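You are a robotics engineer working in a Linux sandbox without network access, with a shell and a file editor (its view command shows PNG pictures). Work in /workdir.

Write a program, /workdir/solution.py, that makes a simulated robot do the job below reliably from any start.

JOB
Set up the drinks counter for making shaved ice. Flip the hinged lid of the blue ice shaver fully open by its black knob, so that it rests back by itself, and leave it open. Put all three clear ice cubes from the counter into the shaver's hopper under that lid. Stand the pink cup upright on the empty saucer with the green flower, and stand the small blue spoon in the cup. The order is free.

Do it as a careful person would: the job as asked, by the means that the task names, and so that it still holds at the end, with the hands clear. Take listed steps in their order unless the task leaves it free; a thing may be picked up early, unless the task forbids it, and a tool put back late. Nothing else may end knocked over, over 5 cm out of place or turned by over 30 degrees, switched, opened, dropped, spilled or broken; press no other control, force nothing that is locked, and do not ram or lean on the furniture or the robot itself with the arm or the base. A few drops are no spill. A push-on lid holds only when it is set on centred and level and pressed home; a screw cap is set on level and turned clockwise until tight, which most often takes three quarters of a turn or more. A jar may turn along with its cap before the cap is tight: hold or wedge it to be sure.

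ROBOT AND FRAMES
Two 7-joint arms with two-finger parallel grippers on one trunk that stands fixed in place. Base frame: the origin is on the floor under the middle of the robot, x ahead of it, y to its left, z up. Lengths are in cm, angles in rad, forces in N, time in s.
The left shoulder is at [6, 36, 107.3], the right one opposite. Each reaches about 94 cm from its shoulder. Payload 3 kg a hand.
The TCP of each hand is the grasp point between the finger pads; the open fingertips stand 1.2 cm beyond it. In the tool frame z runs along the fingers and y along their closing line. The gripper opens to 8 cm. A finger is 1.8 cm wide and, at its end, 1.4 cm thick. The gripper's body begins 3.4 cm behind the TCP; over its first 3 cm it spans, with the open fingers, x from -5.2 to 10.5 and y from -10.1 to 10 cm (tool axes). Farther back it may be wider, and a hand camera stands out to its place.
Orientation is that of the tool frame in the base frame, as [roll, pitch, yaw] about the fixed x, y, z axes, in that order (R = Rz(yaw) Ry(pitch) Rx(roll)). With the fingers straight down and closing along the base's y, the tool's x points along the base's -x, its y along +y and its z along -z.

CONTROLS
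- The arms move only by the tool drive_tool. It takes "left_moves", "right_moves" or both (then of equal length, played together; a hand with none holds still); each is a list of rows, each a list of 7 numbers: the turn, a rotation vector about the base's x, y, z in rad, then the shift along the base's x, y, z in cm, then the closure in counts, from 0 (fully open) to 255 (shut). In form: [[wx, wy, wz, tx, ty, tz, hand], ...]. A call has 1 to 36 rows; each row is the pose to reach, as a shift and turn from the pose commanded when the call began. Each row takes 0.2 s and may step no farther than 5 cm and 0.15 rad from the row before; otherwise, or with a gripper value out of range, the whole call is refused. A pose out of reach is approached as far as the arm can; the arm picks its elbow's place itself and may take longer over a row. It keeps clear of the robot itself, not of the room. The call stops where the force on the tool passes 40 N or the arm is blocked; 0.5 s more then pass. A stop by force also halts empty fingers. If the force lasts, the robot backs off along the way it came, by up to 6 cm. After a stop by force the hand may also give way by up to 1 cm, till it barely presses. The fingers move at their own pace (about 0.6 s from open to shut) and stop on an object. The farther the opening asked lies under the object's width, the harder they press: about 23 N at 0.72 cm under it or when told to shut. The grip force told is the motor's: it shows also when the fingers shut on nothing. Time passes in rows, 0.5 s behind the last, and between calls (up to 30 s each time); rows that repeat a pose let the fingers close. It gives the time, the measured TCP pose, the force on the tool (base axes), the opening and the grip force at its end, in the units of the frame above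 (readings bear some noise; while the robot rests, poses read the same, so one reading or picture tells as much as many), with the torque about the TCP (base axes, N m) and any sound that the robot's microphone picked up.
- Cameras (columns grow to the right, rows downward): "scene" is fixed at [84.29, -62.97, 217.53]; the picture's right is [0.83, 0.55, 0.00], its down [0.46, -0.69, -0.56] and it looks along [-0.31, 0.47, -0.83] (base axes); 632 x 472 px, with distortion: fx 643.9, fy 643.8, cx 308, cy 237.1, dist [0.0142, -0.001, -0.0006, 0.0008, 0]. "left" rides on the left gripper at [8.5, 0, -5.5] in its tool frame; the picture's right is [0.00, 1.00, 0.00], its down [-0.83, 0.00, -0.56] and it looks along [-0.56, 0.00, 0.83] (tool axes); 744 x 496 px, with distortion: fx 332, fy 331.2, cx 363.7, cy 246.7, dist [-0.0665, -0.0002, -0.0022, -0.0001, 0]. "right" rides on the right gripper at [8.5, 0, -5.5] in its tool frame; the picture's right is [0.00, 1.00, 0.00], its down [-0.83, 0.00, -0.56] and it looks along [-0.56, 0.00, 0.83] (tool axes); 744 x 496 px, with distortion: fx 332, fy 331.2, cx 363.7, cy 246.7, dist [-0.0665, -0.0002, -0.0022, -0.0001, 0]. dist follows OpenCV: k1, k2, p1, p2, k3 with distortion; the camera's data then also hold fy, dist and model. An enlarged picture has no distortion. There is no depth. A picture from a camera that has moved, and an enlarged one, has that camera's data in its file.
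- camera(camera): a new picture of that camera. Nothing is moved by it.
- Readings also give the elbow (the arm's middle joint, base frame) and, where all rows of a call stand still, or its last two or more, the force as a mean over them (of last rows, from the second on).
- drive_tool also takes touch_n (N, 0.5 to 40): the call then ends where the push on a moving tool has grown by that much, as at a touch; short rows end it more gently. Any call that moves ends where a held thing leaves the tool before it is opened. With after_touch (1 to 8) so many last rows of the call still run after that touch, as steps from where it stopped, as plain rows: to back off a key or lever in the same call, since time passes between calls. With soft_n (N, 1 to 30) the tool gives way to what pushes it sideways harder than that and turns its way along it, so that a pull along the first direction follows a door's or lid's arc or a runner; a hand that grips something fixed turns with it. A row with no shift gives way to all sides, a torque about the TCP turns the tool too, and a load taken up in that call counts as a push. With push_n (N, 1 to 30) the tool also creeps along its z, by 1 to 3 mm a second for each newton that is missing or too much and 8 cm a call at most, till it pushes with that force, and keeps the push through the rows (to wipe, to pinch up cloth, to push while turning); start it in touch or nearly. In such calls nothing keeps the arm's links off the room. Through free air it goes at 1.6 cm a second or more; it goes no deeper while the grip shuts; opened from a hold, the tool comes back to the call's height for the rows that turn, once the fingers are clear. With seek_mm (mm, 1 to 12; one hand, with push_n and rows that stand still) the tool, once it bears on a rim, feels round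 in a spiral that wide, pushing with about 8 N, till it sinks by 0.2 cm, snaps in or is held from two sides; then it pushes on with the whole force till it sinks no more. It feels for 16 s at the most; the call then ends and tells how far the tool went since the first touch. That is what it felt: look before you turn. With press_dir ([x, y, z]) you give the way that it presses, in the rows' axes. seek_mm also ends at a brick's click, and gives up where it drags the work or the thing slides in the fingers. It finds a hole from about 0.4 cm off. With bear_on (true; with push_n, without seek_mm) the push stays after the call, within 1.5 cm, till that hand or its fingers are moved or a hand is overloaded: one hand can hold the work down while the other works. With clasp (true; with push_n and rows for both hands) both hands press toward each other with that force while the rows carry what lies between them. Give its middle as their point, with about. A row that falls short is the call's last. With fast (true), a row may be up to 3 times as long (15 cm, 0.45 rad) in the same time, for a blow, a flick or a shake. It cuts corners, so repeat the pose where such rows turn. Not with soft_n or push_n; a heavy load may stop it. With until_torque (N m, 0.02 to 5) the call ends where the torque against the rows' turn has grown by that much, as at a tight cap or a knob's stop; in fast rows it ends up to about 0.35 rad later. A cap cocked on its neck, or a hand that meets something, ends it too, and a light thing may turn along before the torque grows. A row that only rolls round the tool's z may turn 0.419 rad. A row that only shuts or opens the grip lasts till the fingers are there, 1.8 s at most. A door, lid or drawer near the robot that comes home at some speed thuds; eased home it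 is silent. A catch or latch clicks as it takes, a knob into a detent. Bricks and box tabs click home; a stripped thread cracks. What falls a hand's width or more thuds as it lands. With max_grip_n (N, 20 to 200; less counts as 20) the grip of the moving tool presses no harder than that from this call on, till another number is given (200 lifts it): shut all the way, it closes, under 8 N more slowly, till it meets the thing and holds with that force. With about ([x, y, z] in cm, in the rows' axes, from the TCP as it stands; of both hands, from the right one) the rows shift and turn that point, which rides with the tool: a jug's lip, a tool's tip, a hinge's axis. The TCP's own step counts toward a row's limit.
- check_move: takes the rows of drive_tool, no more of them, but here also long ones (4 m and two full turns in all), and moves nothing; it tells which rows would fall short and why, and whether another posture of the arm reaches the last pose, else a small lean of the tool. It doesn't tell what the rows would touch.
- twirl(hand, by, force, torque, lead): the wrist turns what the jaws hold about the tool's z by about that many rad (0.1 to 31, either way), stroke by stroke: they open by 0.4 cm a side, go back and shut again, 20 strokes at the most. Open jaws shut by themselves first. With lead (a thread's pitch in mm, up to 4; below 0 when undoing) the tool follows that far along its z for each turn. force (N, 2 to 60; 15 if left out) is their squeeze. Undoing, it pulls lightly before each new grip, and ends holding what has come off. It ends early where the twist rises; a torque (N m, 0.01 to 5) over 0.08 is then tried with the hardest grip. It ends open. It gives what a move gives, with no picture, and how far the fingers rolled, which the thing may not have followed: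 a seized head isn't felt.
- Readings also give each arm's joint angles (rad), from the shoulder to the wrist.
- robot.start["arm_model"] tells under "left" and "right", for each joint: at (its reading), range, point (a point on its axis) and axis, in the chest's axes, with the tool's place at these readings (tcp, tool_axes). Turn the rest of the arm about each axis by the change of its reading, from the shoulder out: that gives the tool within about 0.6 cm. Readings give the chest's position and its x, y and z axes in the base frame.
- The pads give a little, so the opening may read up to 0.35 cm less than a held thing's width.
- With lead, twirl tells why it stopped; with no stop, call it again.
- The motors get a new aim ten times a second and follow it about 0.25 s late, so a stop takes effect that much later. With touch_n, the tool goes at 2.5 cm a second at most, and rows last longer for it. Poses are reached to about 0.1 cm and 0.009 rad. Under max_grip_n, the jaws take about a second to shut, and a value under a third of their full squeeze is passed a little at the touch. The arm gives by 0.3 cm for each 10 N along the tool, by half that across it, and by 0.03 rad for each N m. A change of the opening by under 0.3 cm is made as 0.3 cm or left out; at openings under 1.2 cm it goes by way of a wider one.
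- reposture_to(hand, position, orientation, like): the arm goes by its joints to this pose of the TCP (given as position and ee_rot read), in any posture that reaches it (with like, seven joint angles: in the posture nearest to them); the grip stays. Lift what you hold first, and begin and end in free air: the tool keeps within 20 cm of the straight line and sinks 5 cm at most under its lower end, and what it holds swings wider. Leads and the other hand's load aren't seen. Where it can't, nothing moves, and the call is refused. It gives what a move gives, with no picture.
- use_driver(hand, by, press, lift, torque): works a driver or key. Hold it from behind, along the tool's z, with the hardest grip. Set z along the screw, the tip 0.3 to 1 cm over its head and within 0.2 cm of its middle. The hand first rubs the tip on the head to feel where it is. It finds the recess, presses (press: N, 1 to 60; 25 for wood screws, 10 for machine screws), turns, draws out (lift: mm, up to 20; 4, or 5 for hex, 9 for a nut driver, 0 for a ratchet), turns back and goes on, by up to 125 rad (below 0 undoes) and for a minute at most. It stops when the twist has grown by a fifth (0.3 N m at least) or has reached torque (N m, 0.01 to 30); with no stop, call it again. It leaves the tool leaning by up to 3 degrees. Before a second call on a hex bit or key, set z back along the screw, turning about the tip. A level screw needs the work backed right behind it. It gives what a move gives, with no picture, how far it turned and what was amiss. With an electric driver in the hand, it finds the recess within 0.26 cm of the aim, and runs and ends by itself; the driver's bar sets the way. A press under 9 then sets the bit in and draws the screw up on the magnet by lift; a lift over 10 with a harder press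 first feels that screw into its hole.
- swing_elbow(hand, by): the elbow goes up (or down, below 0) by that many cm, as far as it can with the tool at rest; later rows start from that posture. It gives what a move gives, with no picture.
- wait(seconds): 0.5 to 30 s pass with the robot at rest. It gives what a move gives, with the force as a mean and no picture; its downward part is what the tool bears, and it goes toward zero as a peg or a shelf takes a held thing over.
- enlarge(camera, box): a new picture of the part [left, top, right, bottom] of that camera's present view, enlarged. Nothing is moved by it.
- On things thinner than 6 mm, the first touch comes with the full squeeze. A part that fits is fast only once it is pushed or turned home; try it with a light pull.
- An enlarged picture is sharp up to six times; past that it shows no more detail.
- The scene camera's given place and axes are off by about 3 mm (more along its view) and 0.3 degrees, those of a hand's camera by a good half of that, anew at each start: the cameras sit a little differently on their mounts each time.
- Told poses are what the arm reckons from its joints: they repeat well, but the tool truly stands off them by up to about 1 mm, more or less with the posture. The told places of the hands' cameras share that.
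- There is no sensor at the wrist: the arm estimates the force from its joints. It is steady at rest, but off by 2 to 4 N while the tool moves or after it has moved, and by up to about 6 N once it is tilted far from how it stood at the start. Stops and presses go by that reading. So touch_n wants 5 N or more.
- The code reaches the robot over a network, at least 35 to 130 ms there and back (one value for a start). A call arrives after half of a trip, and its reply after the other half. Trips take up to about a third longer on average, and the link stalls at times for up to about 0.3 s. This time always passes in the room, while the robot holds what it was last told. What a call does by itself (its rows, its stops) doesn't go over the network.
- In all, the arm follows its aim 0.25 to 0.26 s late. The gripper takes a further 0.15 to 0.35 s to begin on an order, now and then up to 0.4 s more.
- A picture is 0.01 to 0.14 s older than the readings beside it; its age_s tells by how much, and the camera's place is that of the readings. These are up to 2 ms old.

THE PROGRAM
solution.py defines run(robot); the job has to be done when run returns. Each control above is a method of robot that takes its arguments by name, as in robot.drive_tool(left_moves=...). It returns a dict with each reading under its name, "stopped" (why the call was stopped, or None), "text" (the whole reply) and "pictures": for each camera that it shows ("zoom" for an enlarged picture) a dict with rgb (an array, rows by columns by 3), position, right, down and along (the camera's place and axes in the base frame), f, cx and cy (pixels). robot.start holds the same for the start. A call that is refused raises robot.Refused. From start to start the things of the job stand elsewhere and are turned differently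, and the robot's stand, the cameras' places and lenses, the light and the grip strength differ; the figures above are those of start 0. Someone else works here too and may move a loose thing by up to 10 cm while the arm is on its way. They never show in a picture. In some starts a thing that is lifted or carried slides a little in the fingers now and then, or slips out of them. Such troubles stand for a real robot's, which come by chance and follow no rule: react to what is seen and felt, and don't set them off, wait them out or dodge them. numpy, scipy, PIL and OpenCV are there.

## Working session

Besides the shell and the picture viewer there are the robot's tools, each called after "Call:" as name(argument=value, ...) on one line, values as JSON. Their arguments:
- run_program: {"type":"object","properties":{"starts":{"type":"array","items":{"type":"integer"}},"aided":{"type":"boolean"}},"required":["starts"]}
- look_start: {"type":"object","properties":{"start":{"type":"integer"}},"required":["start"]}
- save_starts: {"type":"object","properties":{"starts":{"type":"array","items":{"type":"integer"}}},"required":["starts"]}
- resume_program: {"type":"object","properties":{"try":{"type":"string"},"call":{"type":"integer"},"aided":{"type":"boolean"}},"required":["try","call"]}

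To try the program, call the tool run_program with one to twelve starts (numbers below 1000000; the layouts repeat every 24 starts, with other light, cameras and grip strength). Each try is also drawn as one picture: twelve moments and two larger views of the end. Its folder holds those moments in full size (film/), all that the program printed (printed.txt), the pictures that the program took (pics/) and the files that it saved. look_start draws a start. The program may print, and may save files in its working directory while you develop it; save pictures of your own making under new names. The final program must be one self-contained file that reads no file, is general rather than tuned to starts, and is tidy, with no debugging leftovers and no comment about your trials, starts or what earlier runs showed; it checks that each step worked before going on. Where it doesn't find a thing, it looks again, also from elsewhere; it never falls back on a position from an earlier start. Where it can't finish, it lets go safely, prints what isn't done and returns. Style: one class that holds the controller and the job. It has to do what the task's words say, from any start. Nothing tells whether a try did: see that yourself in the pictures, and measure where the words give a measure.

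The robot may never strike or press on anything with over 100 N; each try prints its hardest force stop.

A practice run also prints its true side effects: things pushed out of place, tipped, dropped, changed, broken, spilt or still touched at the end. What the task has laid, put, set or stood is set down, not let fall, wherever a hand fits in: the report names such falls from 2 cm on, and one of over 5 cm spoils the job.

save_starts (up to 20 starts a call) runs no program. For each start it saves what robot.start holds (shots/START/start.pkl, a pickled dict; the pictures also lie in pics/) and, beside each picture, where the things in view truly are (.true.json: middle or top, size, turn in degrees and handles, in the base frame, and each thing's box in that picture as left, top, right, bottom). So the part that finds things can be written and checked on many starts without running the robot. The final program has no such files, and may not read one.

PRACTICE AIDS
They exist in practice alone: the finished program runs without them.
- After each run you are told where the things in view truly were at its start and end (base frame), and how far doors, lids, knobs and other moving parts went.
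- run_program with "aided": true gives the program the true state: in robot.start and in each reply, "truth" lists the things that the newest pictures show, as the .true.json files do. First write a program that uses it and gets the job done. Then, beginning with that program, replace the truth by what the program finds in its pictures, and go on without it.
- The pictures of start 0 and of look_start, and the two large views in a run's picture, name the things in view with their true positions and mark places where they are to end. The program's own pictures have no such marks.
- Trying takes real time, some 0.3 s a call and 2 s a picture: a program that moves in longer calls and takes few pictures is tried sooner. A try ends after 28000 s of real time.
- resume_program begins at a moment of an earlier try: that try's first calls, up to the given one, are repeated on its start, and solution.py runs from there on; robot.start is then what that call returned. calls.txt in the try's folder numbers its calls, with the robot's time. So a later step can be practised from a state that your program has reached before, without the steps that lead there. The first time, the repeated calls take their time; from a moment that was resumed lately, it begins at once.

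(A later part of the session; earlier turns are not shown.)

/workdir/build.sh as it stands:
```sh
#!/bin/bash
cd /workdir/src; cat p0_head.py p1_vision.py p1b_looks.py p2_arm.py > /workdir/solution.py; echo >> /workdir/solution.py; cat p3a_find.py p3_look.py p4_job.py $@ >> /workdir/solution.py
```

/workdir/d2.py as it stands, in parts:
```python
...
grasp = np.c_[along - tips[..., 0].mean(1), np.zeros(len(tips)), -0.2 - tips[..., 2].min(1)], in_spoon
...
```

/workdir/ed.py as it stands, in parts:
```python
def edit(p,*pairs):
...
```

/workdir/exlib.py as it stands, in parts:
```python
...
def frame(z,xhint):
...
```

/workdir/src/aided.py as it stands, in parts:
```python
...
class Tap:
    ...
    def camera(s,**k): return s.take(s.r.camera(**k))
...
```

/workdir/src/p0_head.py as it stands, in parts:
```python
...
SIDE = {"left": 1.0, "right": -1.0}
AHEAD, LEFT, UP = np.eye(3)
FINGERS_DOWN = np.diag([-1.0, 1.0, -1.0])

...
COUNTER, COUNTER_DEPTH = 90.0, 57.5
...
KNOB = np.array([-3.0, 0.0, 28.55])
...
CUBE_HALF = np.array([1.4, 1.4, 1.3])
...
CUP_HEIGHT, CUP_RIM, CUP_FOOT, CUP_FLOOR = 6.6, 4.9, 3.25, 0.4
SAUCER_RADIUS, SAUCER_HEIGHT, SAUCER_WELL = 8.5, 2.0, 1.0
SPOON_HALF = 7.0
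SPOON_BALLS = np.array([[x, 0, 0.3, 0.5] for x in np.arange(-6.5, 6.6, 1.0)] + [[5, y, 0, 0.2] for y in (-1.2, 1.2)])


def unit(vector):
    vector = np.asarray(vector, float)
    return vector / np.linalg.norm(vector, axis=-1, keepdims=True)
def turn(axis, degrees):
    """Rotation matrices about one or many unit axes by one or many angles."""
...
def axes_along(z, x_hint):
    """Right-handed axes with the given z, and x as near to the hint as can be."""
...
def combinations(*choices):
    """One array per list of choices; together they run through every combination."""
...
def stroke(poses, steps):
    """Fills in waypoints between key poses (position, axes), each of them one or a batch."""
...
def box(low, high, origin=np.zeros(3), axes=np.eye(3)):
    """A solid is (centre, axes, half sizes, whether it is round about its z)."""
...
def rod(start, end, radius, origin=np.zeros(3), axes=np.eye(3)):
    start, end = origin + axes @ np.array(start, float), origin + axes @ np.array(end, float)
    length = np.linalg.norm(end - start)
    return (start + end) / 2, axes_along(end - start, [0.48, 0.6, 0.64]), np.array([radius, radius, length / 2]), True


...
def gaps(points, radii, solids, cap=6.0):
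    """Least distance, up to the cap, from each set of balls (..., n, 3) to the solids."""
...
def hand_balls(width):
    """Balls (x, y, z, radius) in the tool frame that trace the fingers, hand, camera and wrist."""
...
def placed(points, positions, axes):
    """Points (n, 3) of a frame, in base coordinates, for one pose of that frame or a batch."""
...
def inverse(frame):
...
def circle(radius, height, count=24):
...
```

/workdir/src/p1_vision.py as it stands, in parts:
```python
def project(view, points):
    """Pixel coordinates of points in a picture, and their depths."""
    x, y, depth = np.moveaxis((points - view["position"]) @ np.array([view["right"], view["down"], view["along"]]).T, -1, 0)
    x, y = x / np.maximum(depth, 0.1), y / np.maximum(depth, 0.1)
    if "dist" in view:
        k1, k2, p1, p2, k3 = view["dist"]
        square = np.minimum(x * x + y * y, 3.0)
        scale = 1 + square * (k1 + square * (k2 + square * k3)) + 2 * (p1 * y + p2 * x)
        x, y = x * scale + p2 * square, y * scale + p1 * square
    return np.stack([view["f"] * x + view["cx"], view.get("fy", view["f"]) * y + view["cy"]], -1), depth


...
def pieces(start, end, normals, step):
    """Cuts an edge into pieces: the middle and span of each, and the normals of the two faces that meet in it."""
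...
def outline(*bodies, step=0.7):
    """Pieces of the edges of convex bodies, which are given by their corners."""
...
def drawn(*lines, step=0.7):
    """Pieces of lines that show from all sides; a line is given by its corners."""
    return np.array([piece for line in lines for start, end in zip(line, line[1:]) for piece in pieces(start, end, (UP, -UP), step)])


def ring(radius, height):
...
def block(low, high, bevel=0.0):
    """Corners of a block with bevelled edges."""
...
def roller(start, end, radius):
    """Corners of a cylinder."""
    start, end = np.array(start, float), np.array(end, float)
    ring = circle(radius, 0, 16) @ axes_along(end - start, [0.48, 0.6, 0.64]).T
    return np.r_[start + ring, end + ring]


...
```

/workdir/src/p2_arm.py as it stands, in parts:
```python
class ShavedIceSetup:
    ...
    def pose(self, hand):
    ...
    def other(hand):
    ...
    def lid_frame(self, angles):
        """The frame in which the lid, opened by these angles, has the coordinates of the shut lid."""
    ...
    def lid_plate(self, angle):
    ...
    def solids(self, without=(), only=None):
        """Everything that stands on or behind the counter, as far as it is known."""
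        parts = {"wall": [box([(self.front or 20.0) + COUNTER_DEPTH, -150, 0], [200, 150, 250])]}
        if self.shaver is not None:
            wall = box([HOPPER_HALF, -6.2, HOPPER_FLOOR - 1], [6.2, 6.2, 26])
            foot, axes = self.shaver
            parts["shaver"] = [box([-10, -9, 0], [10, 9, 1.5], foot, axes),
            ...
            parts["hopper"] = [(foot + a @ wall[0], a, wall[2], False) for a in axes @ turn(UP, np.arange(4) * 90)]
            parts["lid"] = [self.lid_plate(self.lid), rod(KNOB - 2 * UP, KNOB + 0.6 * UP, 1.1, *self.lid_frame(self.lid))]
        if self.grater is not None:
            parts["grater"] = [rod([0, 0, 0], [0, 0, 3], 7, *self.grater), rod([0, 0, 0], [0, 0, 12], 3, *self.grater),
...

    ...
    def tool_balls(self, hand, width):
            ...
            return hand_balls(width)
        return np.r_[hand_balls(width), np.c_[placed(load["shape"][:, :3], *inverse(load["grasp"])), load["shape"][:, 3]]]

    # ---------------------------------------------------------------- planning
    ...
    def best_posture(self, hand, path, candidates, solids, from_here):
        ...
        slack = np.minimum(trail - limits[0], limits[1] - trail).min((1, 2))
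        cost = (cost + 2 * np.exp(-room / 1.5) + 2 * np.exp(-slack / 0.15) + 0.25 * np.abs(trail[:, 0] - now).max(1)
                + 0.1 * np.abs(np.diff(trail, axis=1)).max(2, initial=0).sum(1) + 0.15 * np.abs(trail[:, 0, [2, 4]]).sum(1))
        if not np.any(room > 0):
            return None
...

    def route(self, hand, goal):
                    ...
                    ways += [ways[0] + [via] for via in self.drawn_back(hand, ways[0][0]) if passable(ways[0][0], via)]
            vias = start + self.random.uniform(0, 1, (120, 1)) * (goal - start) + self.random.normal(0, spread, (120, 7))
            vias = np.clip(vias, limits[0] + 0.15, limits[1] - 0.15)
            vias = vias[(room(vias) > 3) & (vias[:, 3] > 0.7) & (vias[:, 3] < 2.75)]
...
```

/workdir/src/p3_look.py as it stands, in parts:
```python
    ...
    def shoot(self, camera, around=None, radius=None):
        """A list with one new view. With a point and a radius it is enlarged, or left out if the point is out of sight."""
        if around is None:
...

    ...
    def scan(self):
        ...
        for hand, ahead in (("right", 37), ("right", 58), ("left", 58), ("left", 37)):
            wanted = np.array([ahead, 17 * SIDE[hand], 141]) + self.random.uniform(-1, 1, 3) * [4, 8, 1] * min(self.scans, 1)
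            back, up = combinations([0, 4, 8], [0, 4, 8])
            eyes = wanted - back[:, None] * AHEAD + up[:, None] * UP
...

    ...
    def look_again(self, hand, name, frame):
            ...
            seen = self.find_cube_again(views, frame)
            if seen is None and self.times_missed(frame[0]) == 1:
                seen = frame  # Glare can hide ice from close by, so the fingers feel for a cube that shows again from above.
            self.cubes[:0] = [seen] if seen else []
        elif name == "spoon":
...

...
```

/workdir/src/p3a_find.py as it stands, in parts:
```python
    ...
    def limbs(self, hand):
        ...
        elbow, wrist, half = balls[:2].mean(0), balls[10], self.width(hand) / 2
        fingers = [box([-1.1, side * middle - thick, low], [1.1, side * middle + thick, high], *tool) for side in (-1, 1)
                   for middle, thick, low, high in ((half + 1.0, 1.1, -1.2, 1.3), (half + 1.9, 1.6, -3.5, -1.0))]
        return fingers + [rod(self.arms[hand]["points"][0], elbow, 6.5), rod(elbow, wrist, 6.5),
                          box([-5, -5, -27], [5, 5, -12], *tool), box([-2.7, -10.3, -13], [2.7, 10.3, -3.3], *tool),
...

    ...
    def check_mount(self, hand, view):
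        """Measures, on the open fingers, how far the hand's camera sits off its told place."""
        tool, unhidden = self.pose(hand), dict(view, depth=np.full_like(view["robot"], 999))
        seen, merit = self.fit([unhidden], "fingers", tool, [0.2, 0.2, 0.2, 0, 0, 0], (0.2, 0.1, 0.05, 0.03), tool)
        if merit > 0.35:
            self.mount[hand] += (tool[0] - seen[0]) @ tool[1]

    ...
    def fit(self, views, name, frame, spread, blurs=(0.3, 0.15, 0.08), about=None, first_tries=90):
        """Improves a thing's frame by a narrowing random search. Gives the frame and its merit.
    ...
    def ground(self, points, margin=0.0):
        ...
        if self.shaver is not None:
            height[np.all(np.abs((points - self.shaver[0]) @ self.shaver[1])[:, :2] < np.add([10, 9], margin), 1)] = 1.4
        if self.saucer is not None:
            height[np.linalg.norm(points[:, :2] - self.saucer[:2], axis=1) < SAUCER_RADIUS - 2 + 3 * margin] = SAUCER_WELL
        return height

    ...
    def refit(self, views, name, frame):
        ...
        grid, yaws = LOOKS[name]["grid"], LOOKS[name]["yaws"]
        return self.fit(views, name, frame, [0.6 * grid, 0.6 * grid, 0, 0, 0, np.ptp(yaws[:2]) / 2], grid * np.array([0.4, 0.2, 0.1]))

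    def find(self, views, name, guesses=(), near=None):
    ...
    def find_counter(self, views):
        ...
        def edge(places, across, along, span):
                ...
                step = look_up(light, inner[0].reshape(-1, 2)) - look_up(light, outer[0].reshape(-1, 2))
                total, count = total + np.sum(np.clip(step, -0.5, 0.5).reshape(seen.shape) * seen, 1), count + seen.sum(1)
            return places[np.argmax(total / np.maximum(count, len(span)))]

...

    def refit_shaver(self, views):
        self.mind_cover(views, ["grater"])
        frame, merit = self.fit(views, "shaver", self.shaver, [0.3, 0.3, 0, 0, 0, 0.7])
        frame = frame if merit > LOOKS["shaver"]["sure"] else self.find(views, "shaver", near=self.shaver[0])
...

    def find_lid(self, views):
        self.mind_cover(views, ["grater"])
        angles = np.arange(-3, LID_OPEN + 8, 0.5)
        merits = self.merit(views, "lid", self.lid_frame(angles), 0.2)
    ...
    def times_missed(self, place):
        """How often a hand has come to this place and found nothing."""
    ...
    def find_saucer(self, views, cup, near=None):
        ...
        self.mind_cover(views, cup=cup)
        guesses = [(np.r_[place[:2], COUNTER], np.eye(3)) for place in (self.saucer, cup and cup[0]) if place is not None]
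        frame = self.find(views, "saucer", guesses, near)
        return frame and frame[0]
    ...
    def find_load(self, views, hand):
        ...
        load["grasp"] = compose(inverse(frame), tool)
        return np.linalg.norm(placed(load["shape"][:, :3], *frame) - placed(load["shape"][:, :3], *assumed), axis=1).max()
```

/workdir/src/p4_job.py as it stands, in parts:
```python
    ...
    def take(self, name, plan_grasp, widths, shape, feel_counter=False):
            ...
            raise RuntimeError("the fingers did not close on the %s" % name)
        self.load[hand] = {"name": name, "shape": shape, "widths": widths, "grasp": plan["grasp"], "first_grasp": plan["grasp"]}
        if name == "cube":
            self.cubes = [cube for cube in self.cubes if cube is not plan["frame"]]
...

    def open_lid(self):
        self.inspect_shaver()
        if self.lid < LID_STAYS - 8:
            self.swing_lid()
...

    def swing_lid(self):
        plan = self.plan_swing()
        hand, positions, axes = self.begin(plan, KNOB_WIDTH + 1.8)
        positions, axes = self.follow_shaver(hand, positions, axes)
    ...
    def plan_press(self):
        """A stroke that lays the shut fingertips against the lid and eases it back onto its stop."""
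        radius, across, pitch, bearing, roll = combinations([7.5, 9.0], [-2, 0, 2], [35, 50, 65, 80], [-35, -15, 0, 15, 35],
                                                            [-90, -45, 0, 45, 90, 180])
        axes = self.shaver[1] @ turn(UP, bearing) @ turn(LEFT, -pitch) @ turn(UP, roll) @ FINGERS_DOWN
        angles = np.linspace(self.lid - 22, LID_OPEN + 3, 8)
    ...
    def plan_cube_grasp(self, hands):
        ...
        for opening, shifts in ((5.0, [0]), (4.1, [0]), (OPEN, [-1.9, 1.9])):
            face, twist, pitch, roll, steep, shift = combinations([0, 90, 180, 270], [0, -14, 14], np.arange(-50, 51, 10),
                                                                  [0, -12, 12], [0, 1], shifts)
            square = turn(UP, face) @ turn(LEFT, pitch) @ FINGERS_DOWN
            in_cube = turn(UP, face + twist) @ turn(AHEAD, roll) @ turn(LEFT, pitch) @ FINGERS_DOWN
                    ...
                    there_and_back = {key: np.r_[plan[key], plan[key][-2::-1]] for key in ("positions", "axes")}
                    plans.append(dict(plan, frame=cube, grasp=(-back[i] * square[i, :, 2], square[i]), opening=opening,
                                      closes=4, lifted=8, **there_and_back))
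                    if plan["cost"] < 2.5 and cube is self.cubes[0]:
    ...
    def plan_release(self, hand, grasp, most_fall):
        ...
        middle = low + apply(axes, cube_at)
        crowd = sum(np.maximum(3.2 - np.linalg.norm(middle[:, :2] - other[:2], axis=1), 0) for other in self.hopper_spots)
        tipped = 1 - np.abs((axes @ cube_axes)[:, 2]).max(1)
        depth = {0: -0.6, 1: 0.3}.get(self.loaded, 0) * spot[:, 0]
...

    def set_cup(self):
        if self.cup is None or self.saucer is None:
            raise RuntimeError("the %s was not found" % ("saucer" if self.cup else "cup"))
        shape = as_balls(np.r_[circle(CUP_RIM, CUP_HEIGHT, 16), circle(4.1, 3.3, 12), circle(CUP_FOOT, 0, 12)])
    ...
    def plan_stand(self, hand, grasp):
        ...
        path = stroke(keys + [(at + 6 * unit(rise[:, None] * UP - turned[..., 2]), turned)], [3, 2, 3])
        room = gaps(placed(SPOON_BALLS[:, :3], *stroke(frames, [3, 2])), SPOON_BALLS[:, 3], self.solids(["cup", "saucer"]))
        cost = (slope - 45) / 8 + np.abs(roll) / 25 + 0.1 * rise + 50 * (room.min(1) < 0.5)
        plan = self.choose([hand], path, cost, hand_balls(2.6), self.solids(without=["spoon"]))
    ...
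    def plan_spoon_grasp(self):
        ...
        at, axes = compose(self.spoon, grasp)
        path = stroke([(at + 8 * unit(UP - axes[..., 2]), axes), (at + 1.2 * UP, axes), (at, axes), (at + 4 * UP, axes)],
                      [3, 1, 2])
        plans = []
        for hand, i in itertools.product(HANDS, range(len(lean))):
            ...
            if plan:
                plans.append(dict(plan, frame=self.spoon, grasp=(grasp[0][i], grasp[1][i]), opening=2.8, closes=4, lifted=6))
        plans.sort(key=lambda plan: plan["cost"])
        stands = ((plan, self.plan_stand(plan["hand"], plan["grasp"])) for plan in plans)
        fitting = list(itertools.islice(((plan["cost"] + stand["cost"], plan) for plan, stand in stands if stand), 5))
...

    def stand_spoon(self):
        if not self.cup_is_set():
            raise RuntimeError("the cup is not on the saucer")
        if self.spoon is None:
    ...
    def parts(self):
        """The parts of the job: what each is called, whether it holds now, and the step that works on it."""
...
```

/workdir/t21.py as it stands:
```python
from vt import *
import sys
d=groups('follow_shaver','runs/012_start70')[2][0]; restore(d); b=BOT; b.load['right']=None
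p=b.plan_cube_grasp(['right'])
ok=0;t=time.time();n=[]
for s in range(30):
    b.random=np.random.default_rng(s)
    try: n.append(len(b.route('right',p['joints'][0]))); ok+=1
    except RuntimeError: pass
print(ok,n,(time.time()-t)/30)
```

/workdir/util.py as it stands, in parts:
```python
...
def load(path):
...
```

```bash
cd /workdir && cat > src/p1b_looks.py <<'E'
# Paints: hue, its spread, and the least saturation.
PAINTS = {"pink": (340, 14, 0.3), "teal": (208, 12, 0.15), "navy": (224, 13, 0.14), "green": (125, 45, 0.15),
          "orange": (12, 16, 0.15), "wood": (33, 8, 0.28)}
# Edges (y, z) of a fully open finger on the side that faces the hand's camera.
FINGER_LINES = [[(4.05, 0.96), (5.43, 0.97), (5.43, -0.48)], [(4.94, 0.95), (4.95, -0.53), (3.95, -0.52)],
                [(5.58, -0.56), (6.64, -2.15), (6.64, -2.8)],
                [(5.86, -2.14), (4.8, -0.56), (3.89, -1.54), (4.49, -2.73)]]
# How things look, each in its own frame.
#   edges, faint, in_sight: the outline, the faintest edges that count, the share that has to be in sight.
#   paint, by_paint: spots that show a paint, and the weight of the paint beside the edges.
#   sure: the merit from which the thing counts as seen.
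#   height, grid, yaws: for a search, the frame's height over the ground, the grid's step, the turns to try.
#   play: how far the thing may shift and turn while the fingers hold it.
LOOKS = {
    "fingers": {
        "edges": drawn(*[np.array([[0.9, side * y, z] for y, z in line]) for line in FINGER_LINES for side in (-1, 1)],
                       step=0.3),
        "faint": (0.15, 0.3), "in_sight": 0.5, "paint": {}, "by_paint": 0.0, "sure": 0.35},
    "cube": {
        "edges": outline(block(-CUBE_HALF, CUBE_HALF, 0.25), step=0.85),
        "paint": {"ice": np.r_[[np.zeros(3)], circle(1.0, 0, 8)]},
        "faint": (0.04, 0.03), "in_sight": 0.75, "by_paint": 0.0, "sure": 0.55,
        "height": CUBE_HALF[2], "grid": 0.4, "yaws": np.arange(0, 90, 15)},
    "cup": {
        "edges": outline(np.r_[circle(4.97, 6.5), circle(CUP_FOOT, 0)], step=1.2),
        "paint": {"pink": np.r_[[3 * UP], circle(4.2, 5.8, 12), circle(2.9, 1.0, 8)]},
        "faint": (1.0, 0.2), "in_sight": 0.5, "by_paint": 0.5, "sure": 0.58,
        "height": 0.0, "grid": 1.0, "yaws": [0], "play": [0.5, 0.1, 0.7, 2, 16, 2]},
    "saucer": {
        "edges": drawn(ring(7.9, 2.05), ring(8.4, 1.9), ring(4.5, 1.05), step=1.5),
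        "paint": {"green": circle(2.6, 1.0, 18), "orange": circle(8.1, 1.95, 36)},
        "faint": (0.3, 0.1), "in_sight": 0.5, "by_paint": 0.5, "sure": 0.4,
        "height": 0.0, "grid": 0.6, "yaws": [0]},
    "spoon": {
        "edges": outline(np.array([[x, side * y, z] for x, y in ((-7, 0.5), (3, 0.22))
                                   for side in (-1, 1) for z in (-0.2, 0)]),
                         np.r_[circle(1, 0.15, 16), circle(0.5, -0.2, 16)] * [2, 1.4, 1] + 5.1 * AHEAD),
        "paint": {"navy": np.r_[circle(0.8, 0, 6) + 5 * AHEAD, np.linspace(-6.5 * AHEAD, 6.5 * AHEAD, 14)]},
        "faint": (1.0, 0.2), "in_sight": 0.5, "by_paint": 0.5, "sure": 0.48,
        "height": 0.2, "grid": 0.6, "yaws": np.arange(0, 360, 5), "play": [3.5, 0.05, 0.3, 0, 18, 1]},
    "shaver": {
        "edges": outline(block([-10, -9, 0], [10, 9, 1.3], 0.35), block([-6, -6, 16], [6, 6, 20], 0.4),
                         block([-5.5, -5.5, 20], [5.5, 5.5, 26], 0.3), roller([0, -8.4, 26.5], [0, -16, 26.5], 1.2),
                         step=1.0),
        "paint": {"teal": np.r_[[18 * UP], block([-8, -7, 1], [8, 7, 1.4]), block([-5, -5, 17], [5, 5, 19])],
                  "wood": np.linspace([0, -9, 26.5], [0, -15.5, 26.5], 6)},
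        "faint": (0.15, 0.1), "in_sight": 0.5, "by_paint": 0.3, "sure": 0.25,
        "height": 0.0, "grid": 1.2, "yaws": np.arange(-40, 41, 8)},
    "lid": {
        "edges": outline(block([-5.3, -5.45, 26.2], [5.5, 5.45, 26.6]), roller(KNOB - 0.4 * UP, KNOB + 0.3 * UP, 1.05)),
        "paint": {"teal": block([-4.4, -4.4, 26.2], [4.4, 4.4, 26.5])},
        "faint": (0.15, 0.1), "in_sight": 0.5, "by_paint": 0.2, "sure": 0.3},
    "grater": {
        "edges": np.r_[outline(roller([0, 0, 0], [0, 0, 1], 7), roller([-11.2, 0, 15.5], [-9.8, 0, 15.5], 4.0),
                               roller([5.5, 0, 23], [11.8, 0, 23], 1.2), step=1.0),
                       drawn(square([-3.95, 0, 25.5], 2.95), square([-3.95, 0, 25.5], 3.35), step=1.0)],
        "paint": {"wood": np.linspace([8.5, 0, 23], [11, 0, 23], 3)},
        "faint": (0.08, 0.05), "in_sight": 0.5, "by_paint": 0.15, "sure": 0.3,
        "height": 0.0, "grid": 1.0, "yaws": np.arange(-40, 41, 8)},
}
LOOKS["cube up close"] = dict(LOOKS["cube"], paint={})
CLEARLY_A_CUBE = 0.63
MACHINES = ("shaver", "legs", "hopper", "lid", "grater")


E
cat > tidy1.py <<'E'
from ed import edit
edit('p0_head.py','''SPOON_BALLS = np.array([[x, 0, 0.3, 0.5] for x in np.arange(-6.5, 6.6, 1.0)] + [[5, y, 0, 0.2] for y in (-1.2, 1.2)])

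''','''SPOON_BALLS = np.array([[x, 0, 0.3, 0.5] for x in np.arange(-6.5, 6.6, 1.0)] + [[5, y, 0, 0.2] for y in (-1.2, 1.2)])


# -------------------------------------------------------------------- geometry
''','''axes_along(end - start, [0.48, 0.6, 0.64])''','axes_along(end - start, ASKEW)','''FINGERS_DOWN = np.diag''','''ASKEW = np.array([0.48, 0.6, 0.64])
FINGERS_DOWN = np.diag''')
edit('p1_vision.py','''def project(view, points):
    """Pixel coordinates of points in a picture, and their depths."""
    x, y, depth = np.moveaxis((points - view["position"]) @ np.array([view["right"], view["down"], view["along"]]).T, -1, 0)
''','''# -------------------------------------------------------------------- pictures

def project(view, points):
    """Pixel coordinates of points in a picture, and their depths."""
    axes = np.array([view["right"], view["down"], view["along"]])
    x, y, depth = np.moveaxis((points - view["position"]) @ axes.T, -1, 0)
''','''        square = np.minimum(x * x + y * y, 3.0)
        scale = 1 + square * (k1 + square * (k2 + square * k3)) + 2 * (p1 * y + p2 * x)
        x, y = x * scale + p2 * square, y * scale + p1 * square
''','''        r2 = np.minimum(x * x + y * y, 3.0)
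        scale = 1 + r2 * (k1 + r2 * (k2 + r2 * k3)) + 2 * (p1 * y + p2 * x)
        x, y = x * scale + p2 * r2, y * scale + p1 * r2
''','''    return np.array([piece for line in lines for start, end in zip(line, line[1:]) for piece in pieces(start, end, (UP, -UP), step)])
''','''    return np.array([piece for line in lines for start, end in zip(line, line[1:])
                     for piece in pieces(start, end, (UP, -UP), step)])
''','''    ring = circle(radius, 0, 16) @ axes_along(end - start, [0.48, 0.6, 0.64]).T
    return np.r_[start + ring, end + ring]
''','''    around = circle(radius, 0, 16) @ axes_along(end - start, ASKEW).T
    return np.r_[start + around, end + around]
''')
edit('p2_arm.py','''            parts["lid"] = [self.lid_plate(self.lid), rod(KNOB - 2 * UP, KNOB + 0.6 * UP, 1.1, *self.lid_frame(self.lid))]
''','''            knob = rod(KNOB - 2 * UP, KNOB + 0.6 * UP, 1.1, *self.lid_frame(self.lid))
            parts["lid"] = [self.lid_plate(self.lid), knob]
''','''        return np.r_[hand_balls(width), np.c_[placed(load["shape"][:, :3], *inverse(load["grasp"])), load["shape"][:, 3]]]
''','''        centres = placed(load["shape"][:, :3], *inverse(load["grasp"]))
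        return np.r_[hand_balls(width), np.c_[centres, load["shape"][:, 3]]]
''','''        cost = (cost + 2 * np.exp(-room / 1.5) + 2 * np.exp(-slack / 0.15) + 0.25 * np.abs(trail[:, 0] - now).max(1)
                + 0.1 * np.abs(np.diff(trail, axis=1)).max(2, initial=0).sum(1) + 0.15 * np.abs(trail[:, 0, [2, 4]]).sum(1))
''','''        effort = 0.25 * np.abs(trail[:, 0] - now).max(1) + 0.1 * np.abs(np.diff(trail, axis=1)).max(2, initial=0).sum(1)
        twisted = 0.15 * np.abs(trail[:, 0, [2, 4]]).sum(1)
        cost = cost + 2 * np.exp(-room / 1.5) + 2 * np.exp(-slack / 0.15) + effort + twisted
''','''            vias = start + self.random.uniform(0, 1, (120, 1)) * (goal - start) + self.random.normal(0, spread, (120, 7))
''','''            vias = self.random.normal(start + self.random.uniform(0, 1, (120, 1)) * (goal - start), spread)
''')
edit('p3_look.py','''"""A list with one new view. With a point and a radius it is enlarged, or left out if the point is out of sight."""''',
'''"""A list with one new view. Given a point and a radius, it is enlarged, or left out if that is out of sight."""''',
'''            wanted = np.array([ahead, 17 * SIDE[hand], 141]) + self.random.uniform(-1, 1, 3) * [4, 8, 1] * min(self.scans, 1)
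''','''            aside = self.random.uniform(-1, 1, 3) * [4, 8, 1] * min(self.scans, 1)
            wanted = np.array([ahead, 17 * SIDE[hand], 141]) + aside
''','''            if seen is None and self.times_missed(frame[0]) == 1:
                seen = frame  # Glare can hide ice from close by, so the fingers feel for a cube that shows again from above.
''','''            # Glare can hide ice from close by, so the fingers feel for a cube that has shown again from above.
            if seen is None and self.times_missed(frame[0]) == 1:
                seen = frame
''')
edit('p3a_find.py','''        fingers = [box([-1.1, side * middle - thick, low], [1.1, side * middle + thick, high], *tool) for side in (-1, 1)
                   for middle, thick, low, high in ((half + 1.0, 1.1, -1.2, 1.3), (half + 1.9, 1.6, -3.5, -1.0))]
''','''        finger = (half + 1.0, 1.1, -1.2, 1.3), (half + 1.9, 1.6, -3.5, -1.0)
        fingers = [box([-1.1, side * middle - thick, low], [1.1, side * middle + thick, high], *tool)
                   for side in (-1, 1) for middle, thick, low, high in finger]
''','''        tool, unhidden = self.pose(hand), dict(view, depth=np.full_like(view["robot"], 999))
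        seen, merit = self.fit([unhidden], "fingers", tool, [0.2, 0.2, 0.2, 0, 0, 0], (0.2, 0.1, 0.05, 0.03), tool)
        if merit > 0.35:
''','''        tool, uncovered = self.pose(hand), dict(view, depth=np.full_like(view["robot"], 999))
        seen, merit = self.fit([uncovered], "fingers", tool, [0.2, 0.2, 0.2, 0, 0, 0], (0.2, 0.1, 0.05, 0.03), tool)
        if merit > LOOKS["fingers"]["sure"]:
''','''            height[np.all(np.abs((points - self.shaver[0]) @ self.shaver[1])[:, :2] < np.add([10, 9], margin), 1)] = 1.4
        if self.saucer is not None:
            height[np.linalg.norm(points[:, :2] - self.saucer[:2], axis=1) < SAUCER_RADIUS - 2 + 3 * margin] = SAUCER_WELL
''','''            off = np.abs((points - self.shaver[0]) @ self.shaver[1])[:, :2]
            height[np.all(off < np.add([10, 9], margin), 1)] = 1.4
        if self.saucer is not None:
            off = np.linalg.norm(points[:, :2] - self.saucer[:2], axis=1)
            height[off < SAUCER_RADIUS - 2 + 3 * margin] = SAUCER_WELL
''','''        return self.fit(views, name, frame, [0.6 * grid, 0.6 * grid, 0, 0, 0, np.ptp(yaws[:2]) / 2], grid * np.array([0.4, 0.2, 0.1]))
''','''        spread = [0.6 * grid, 0.6 * grid, 0, 0, 0, np.ptp(yaws[:2]) / 2]
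        return self.fit(views, name, frame, spread, grid * np.array([0.4, 0.2, 0.1]))
''','''                total, count = total + np.sum(np.clip(step, -0.5, 0.5).reshape(seen.shape) * seen, 1), count + seen.sum(1)
''','''                total += np.sum(np.clip(step, -0.5, 0.5).reshape(seen.shape) * seen, 1)
                count += seen.sum(1)
''','''        guesses = [(np.r_[place[:2], COUNTER], np.eye(3)) for place in (self.saucer, cup and cup[0]) if place is not None]
''','''        places = self.saucer, cup and cup[0]
        guesses = [(np.r_[place[:2], COUNTER], np.eye(3)) for place in places if place is not None]
''','''        return np.linalg.norm(placed(load["shape"][:, :3], *frame) - placed(load["shape"][:, :3], *assumed), axis=1).max()
''','''        points = load["shape"][:, :3]
        return np.linalg.norm(placed(points, *frame) - placed(points, *assumed), axis=1).max()
''')
edit('p4_job.py','''        self.load[hand] = {"name": name, "shape": shape, "widths": widths, "grasp": plan["grasp"], "first_grasp": plan["grasp"]}
''','''        self.load[hand] = dict(name=name, shape=shape, widths=widths, grasp=plan["grasp"], first_grasp=plan["grasp"])
''','''        radius, across, pitch, bearing, roll = combinations([7.5, 9.0], [-2, 0, 2], [35, 50, 65, 80], [-35, -15, 0, 15, 35],
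                                                            [-90, -45, 0, 45, 90, 180])
''','''        radius, across, pitch, bearing, roll = combinations(
            [7.5, 9.0], [-2, 0, 2], [35, 50, 65, 80], [-35, -15, 0, 15, 35], [-90, -45, 0, 45, 90, 180])
''','''            face, twist, pitch, roll, steep, shift = combinations([0, 90, 180, 270], [0, -14, 14], np.arange(-50, 51, 10),
                                                                  [0, -12, 12], [0, 1], shifts)
            square = turn(''','''            face, twist, pitch, roll, steep, shift = combinations(
                [0, 90, 180, 270], [0, -14, 14], np.arange(-50, 51, 10), [0, -12, 12], [0, 1], shifts)
            flush = turn(''','''                    plans.append(dict(plan, frame=cube, grasp=(-back[i] * square[i, :, 2], square[i]), opening=opening,
''','''                    plans.append(dict(plan, frame=cube, grasp=(-back[i] * flush[i, :, 2], flush[i]), opening=opening,
''','''        crowd = sum(np.maximum(3.2 - np.linalg.norm(middle[:, :2] - other[:2], axis=1), 0) for other in self.hopper_spots)
''','''        crowd = sum(np.maximum(3.2 - np.linalg.norm((middle - other)[:, :2], axis=1), 0) for other in self.hopper_spots)
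''','''        room = gaps(placed(SPOON_BALLS[:, :3], *stroke(frames, [3, 2])), SPOON_BALLS[:, 3], self.solids(["cup", "saucer"]))
''','''        swept = placed(SPOON_BALLS[:, :3], *stroke(frames, [3, 2]))
        room = gaps(swept, SPOON_BALLS[:, 3], self.solids(without=["cup", "saucer"]))
''','''        path = stroke([(at + 8 * unit(UP - axes[..., 2]), axes), (at + 1.2 * UP, axes), (at, axes), (at + 4 * UP, axes)],
                      [3, 1, 2])
''','''        keys = at + 8 * unit(UP - axes[..., 2]), at + 1.2 * UP, at, at + 4 * UP
        path = stroke([(key, axes) for key in keys], [3, 1, 2])
''','''                plans.append(dict(plan, frame=self.spoon, grasp=(grasp[0][i], grasp[1][i]), opening=2.8, closes=4, lifted=6))
''','''                plans.append(dict(plan, frame=self.spoon, grasp=(grasp[0][i], grasp[1][i]), opening=2.8,
                                  closes=4, lifted=6))
''','''    def open_lid(self):
''','''    def open_lid(self):
        """Swings the lid open by its knob. What the arm cannot follow of the arc, the fingertips finish."""
''','''    def swing_lid(self):
''','''    def swing_lid(self):
        """Pinches the knob lightly, takes it round the hinge and lets go."""
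''','''    def set_cup(self):
''','''    def set_cup(self):
        """Carries the cup over the saucer, looks at both, sets it down and checks how it stands."""
''','''    def stand_spoon(self):
''','''    def stand_spoon(self):
        """Brings the spoon over the cup, looks at both, leans it in and checks how it stands."""
''')
edit('p3a_find.py','''    def refit_shaver(self, views):
''','''    def refit_shaver(self, views):
        """Corrects the shaver's frame from close by."""
''','''    def find_lid(self, views):
''','''    def find_lid(self, views):
        """Measures how far the lid stands open."""
''')
E
python3 tidy1.py; sed -i 's/; echo >> \/workdir\/solution.py//' build.sh; ./build.sh; awk 'length>120{print FILENAME":"FNR": "length}' src/p*.py; python3 lint.py; python3 t21.py; sed -n 40,56p solution.py
```

```text
unused ['__init__']
no doc ['__init__', 'run', 'passable', 'edge']
[(27975, 536)]
30 [3, 4, 4, 3, 4, 3, 4, 4, 3, 3, 3, 3, 3, 4, 4, 3, 4, 4, 4, 3, 3, 4, 3, 4, 4, 4, 3, 3, 3, 4] 0.40372753938039146
COUNTER, COUNTER_DEPTH = 90.0, 57.5
HINGE = np.array([5.7, 0.0, 26.4])
KNOB = np.array([-3.0, 0.0, 28.55])
KNOB_WIDTH, LID_OPEN, LID_STAYS = 2.2, 110.0, 68.0
HOPPER_FLOOR, HOPPER_HALF = 20.4, 4.8
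CUBE_HALF = np.array([1.4, 1.4, 1.3])
CUBES = 3
CUP_HEIGHT, CUP_RIM, CUP_FOOT, CUP_FLOOR = 6.6, 4.9, 3.25, 0.4
SAUCER_RADIUS, SAUCER_HEIGHT, SAUCER_WELL = 8.5, 2.0, 1.0
SPOON_HALF = 7.0
SPOON_BALLS = np.array([[x, 0, 0.3, 0.5] for x in np.arange(-6.5, 6.6, 1.0)] + [[5, y, 0, 0.2] for y in (-1.2, 1.2)])


# -------------------------------------------------------------------- geometry

def unit(vector):
    vector = np.asarray(vector, float)
```

```bash
cd /workdir && sed -n 533,541p solution.py | cut -c1-80; sed -i '1{/^$/d}' src/p2_arm.py; head -3 src/p2_arm.py | cut -c1-60; ./build.sh; python3 lint.py; ./build.sh aided.py
```

```text
    def width(self, hand):
        return self.reading[hand + "_grip_width"]

    @staticmethod
    def other(hand):
        return HANDS[1 - HANDS.index(hand)]

    # ---------------------------------------------------------------- the model
class ShavedIceSetup:
    """The controller and the job. A step that goes wrong ra

unused ['__init__']
no doc ['__init__', 'run', 'passable', 'edge']
[(27975, 536)]
```

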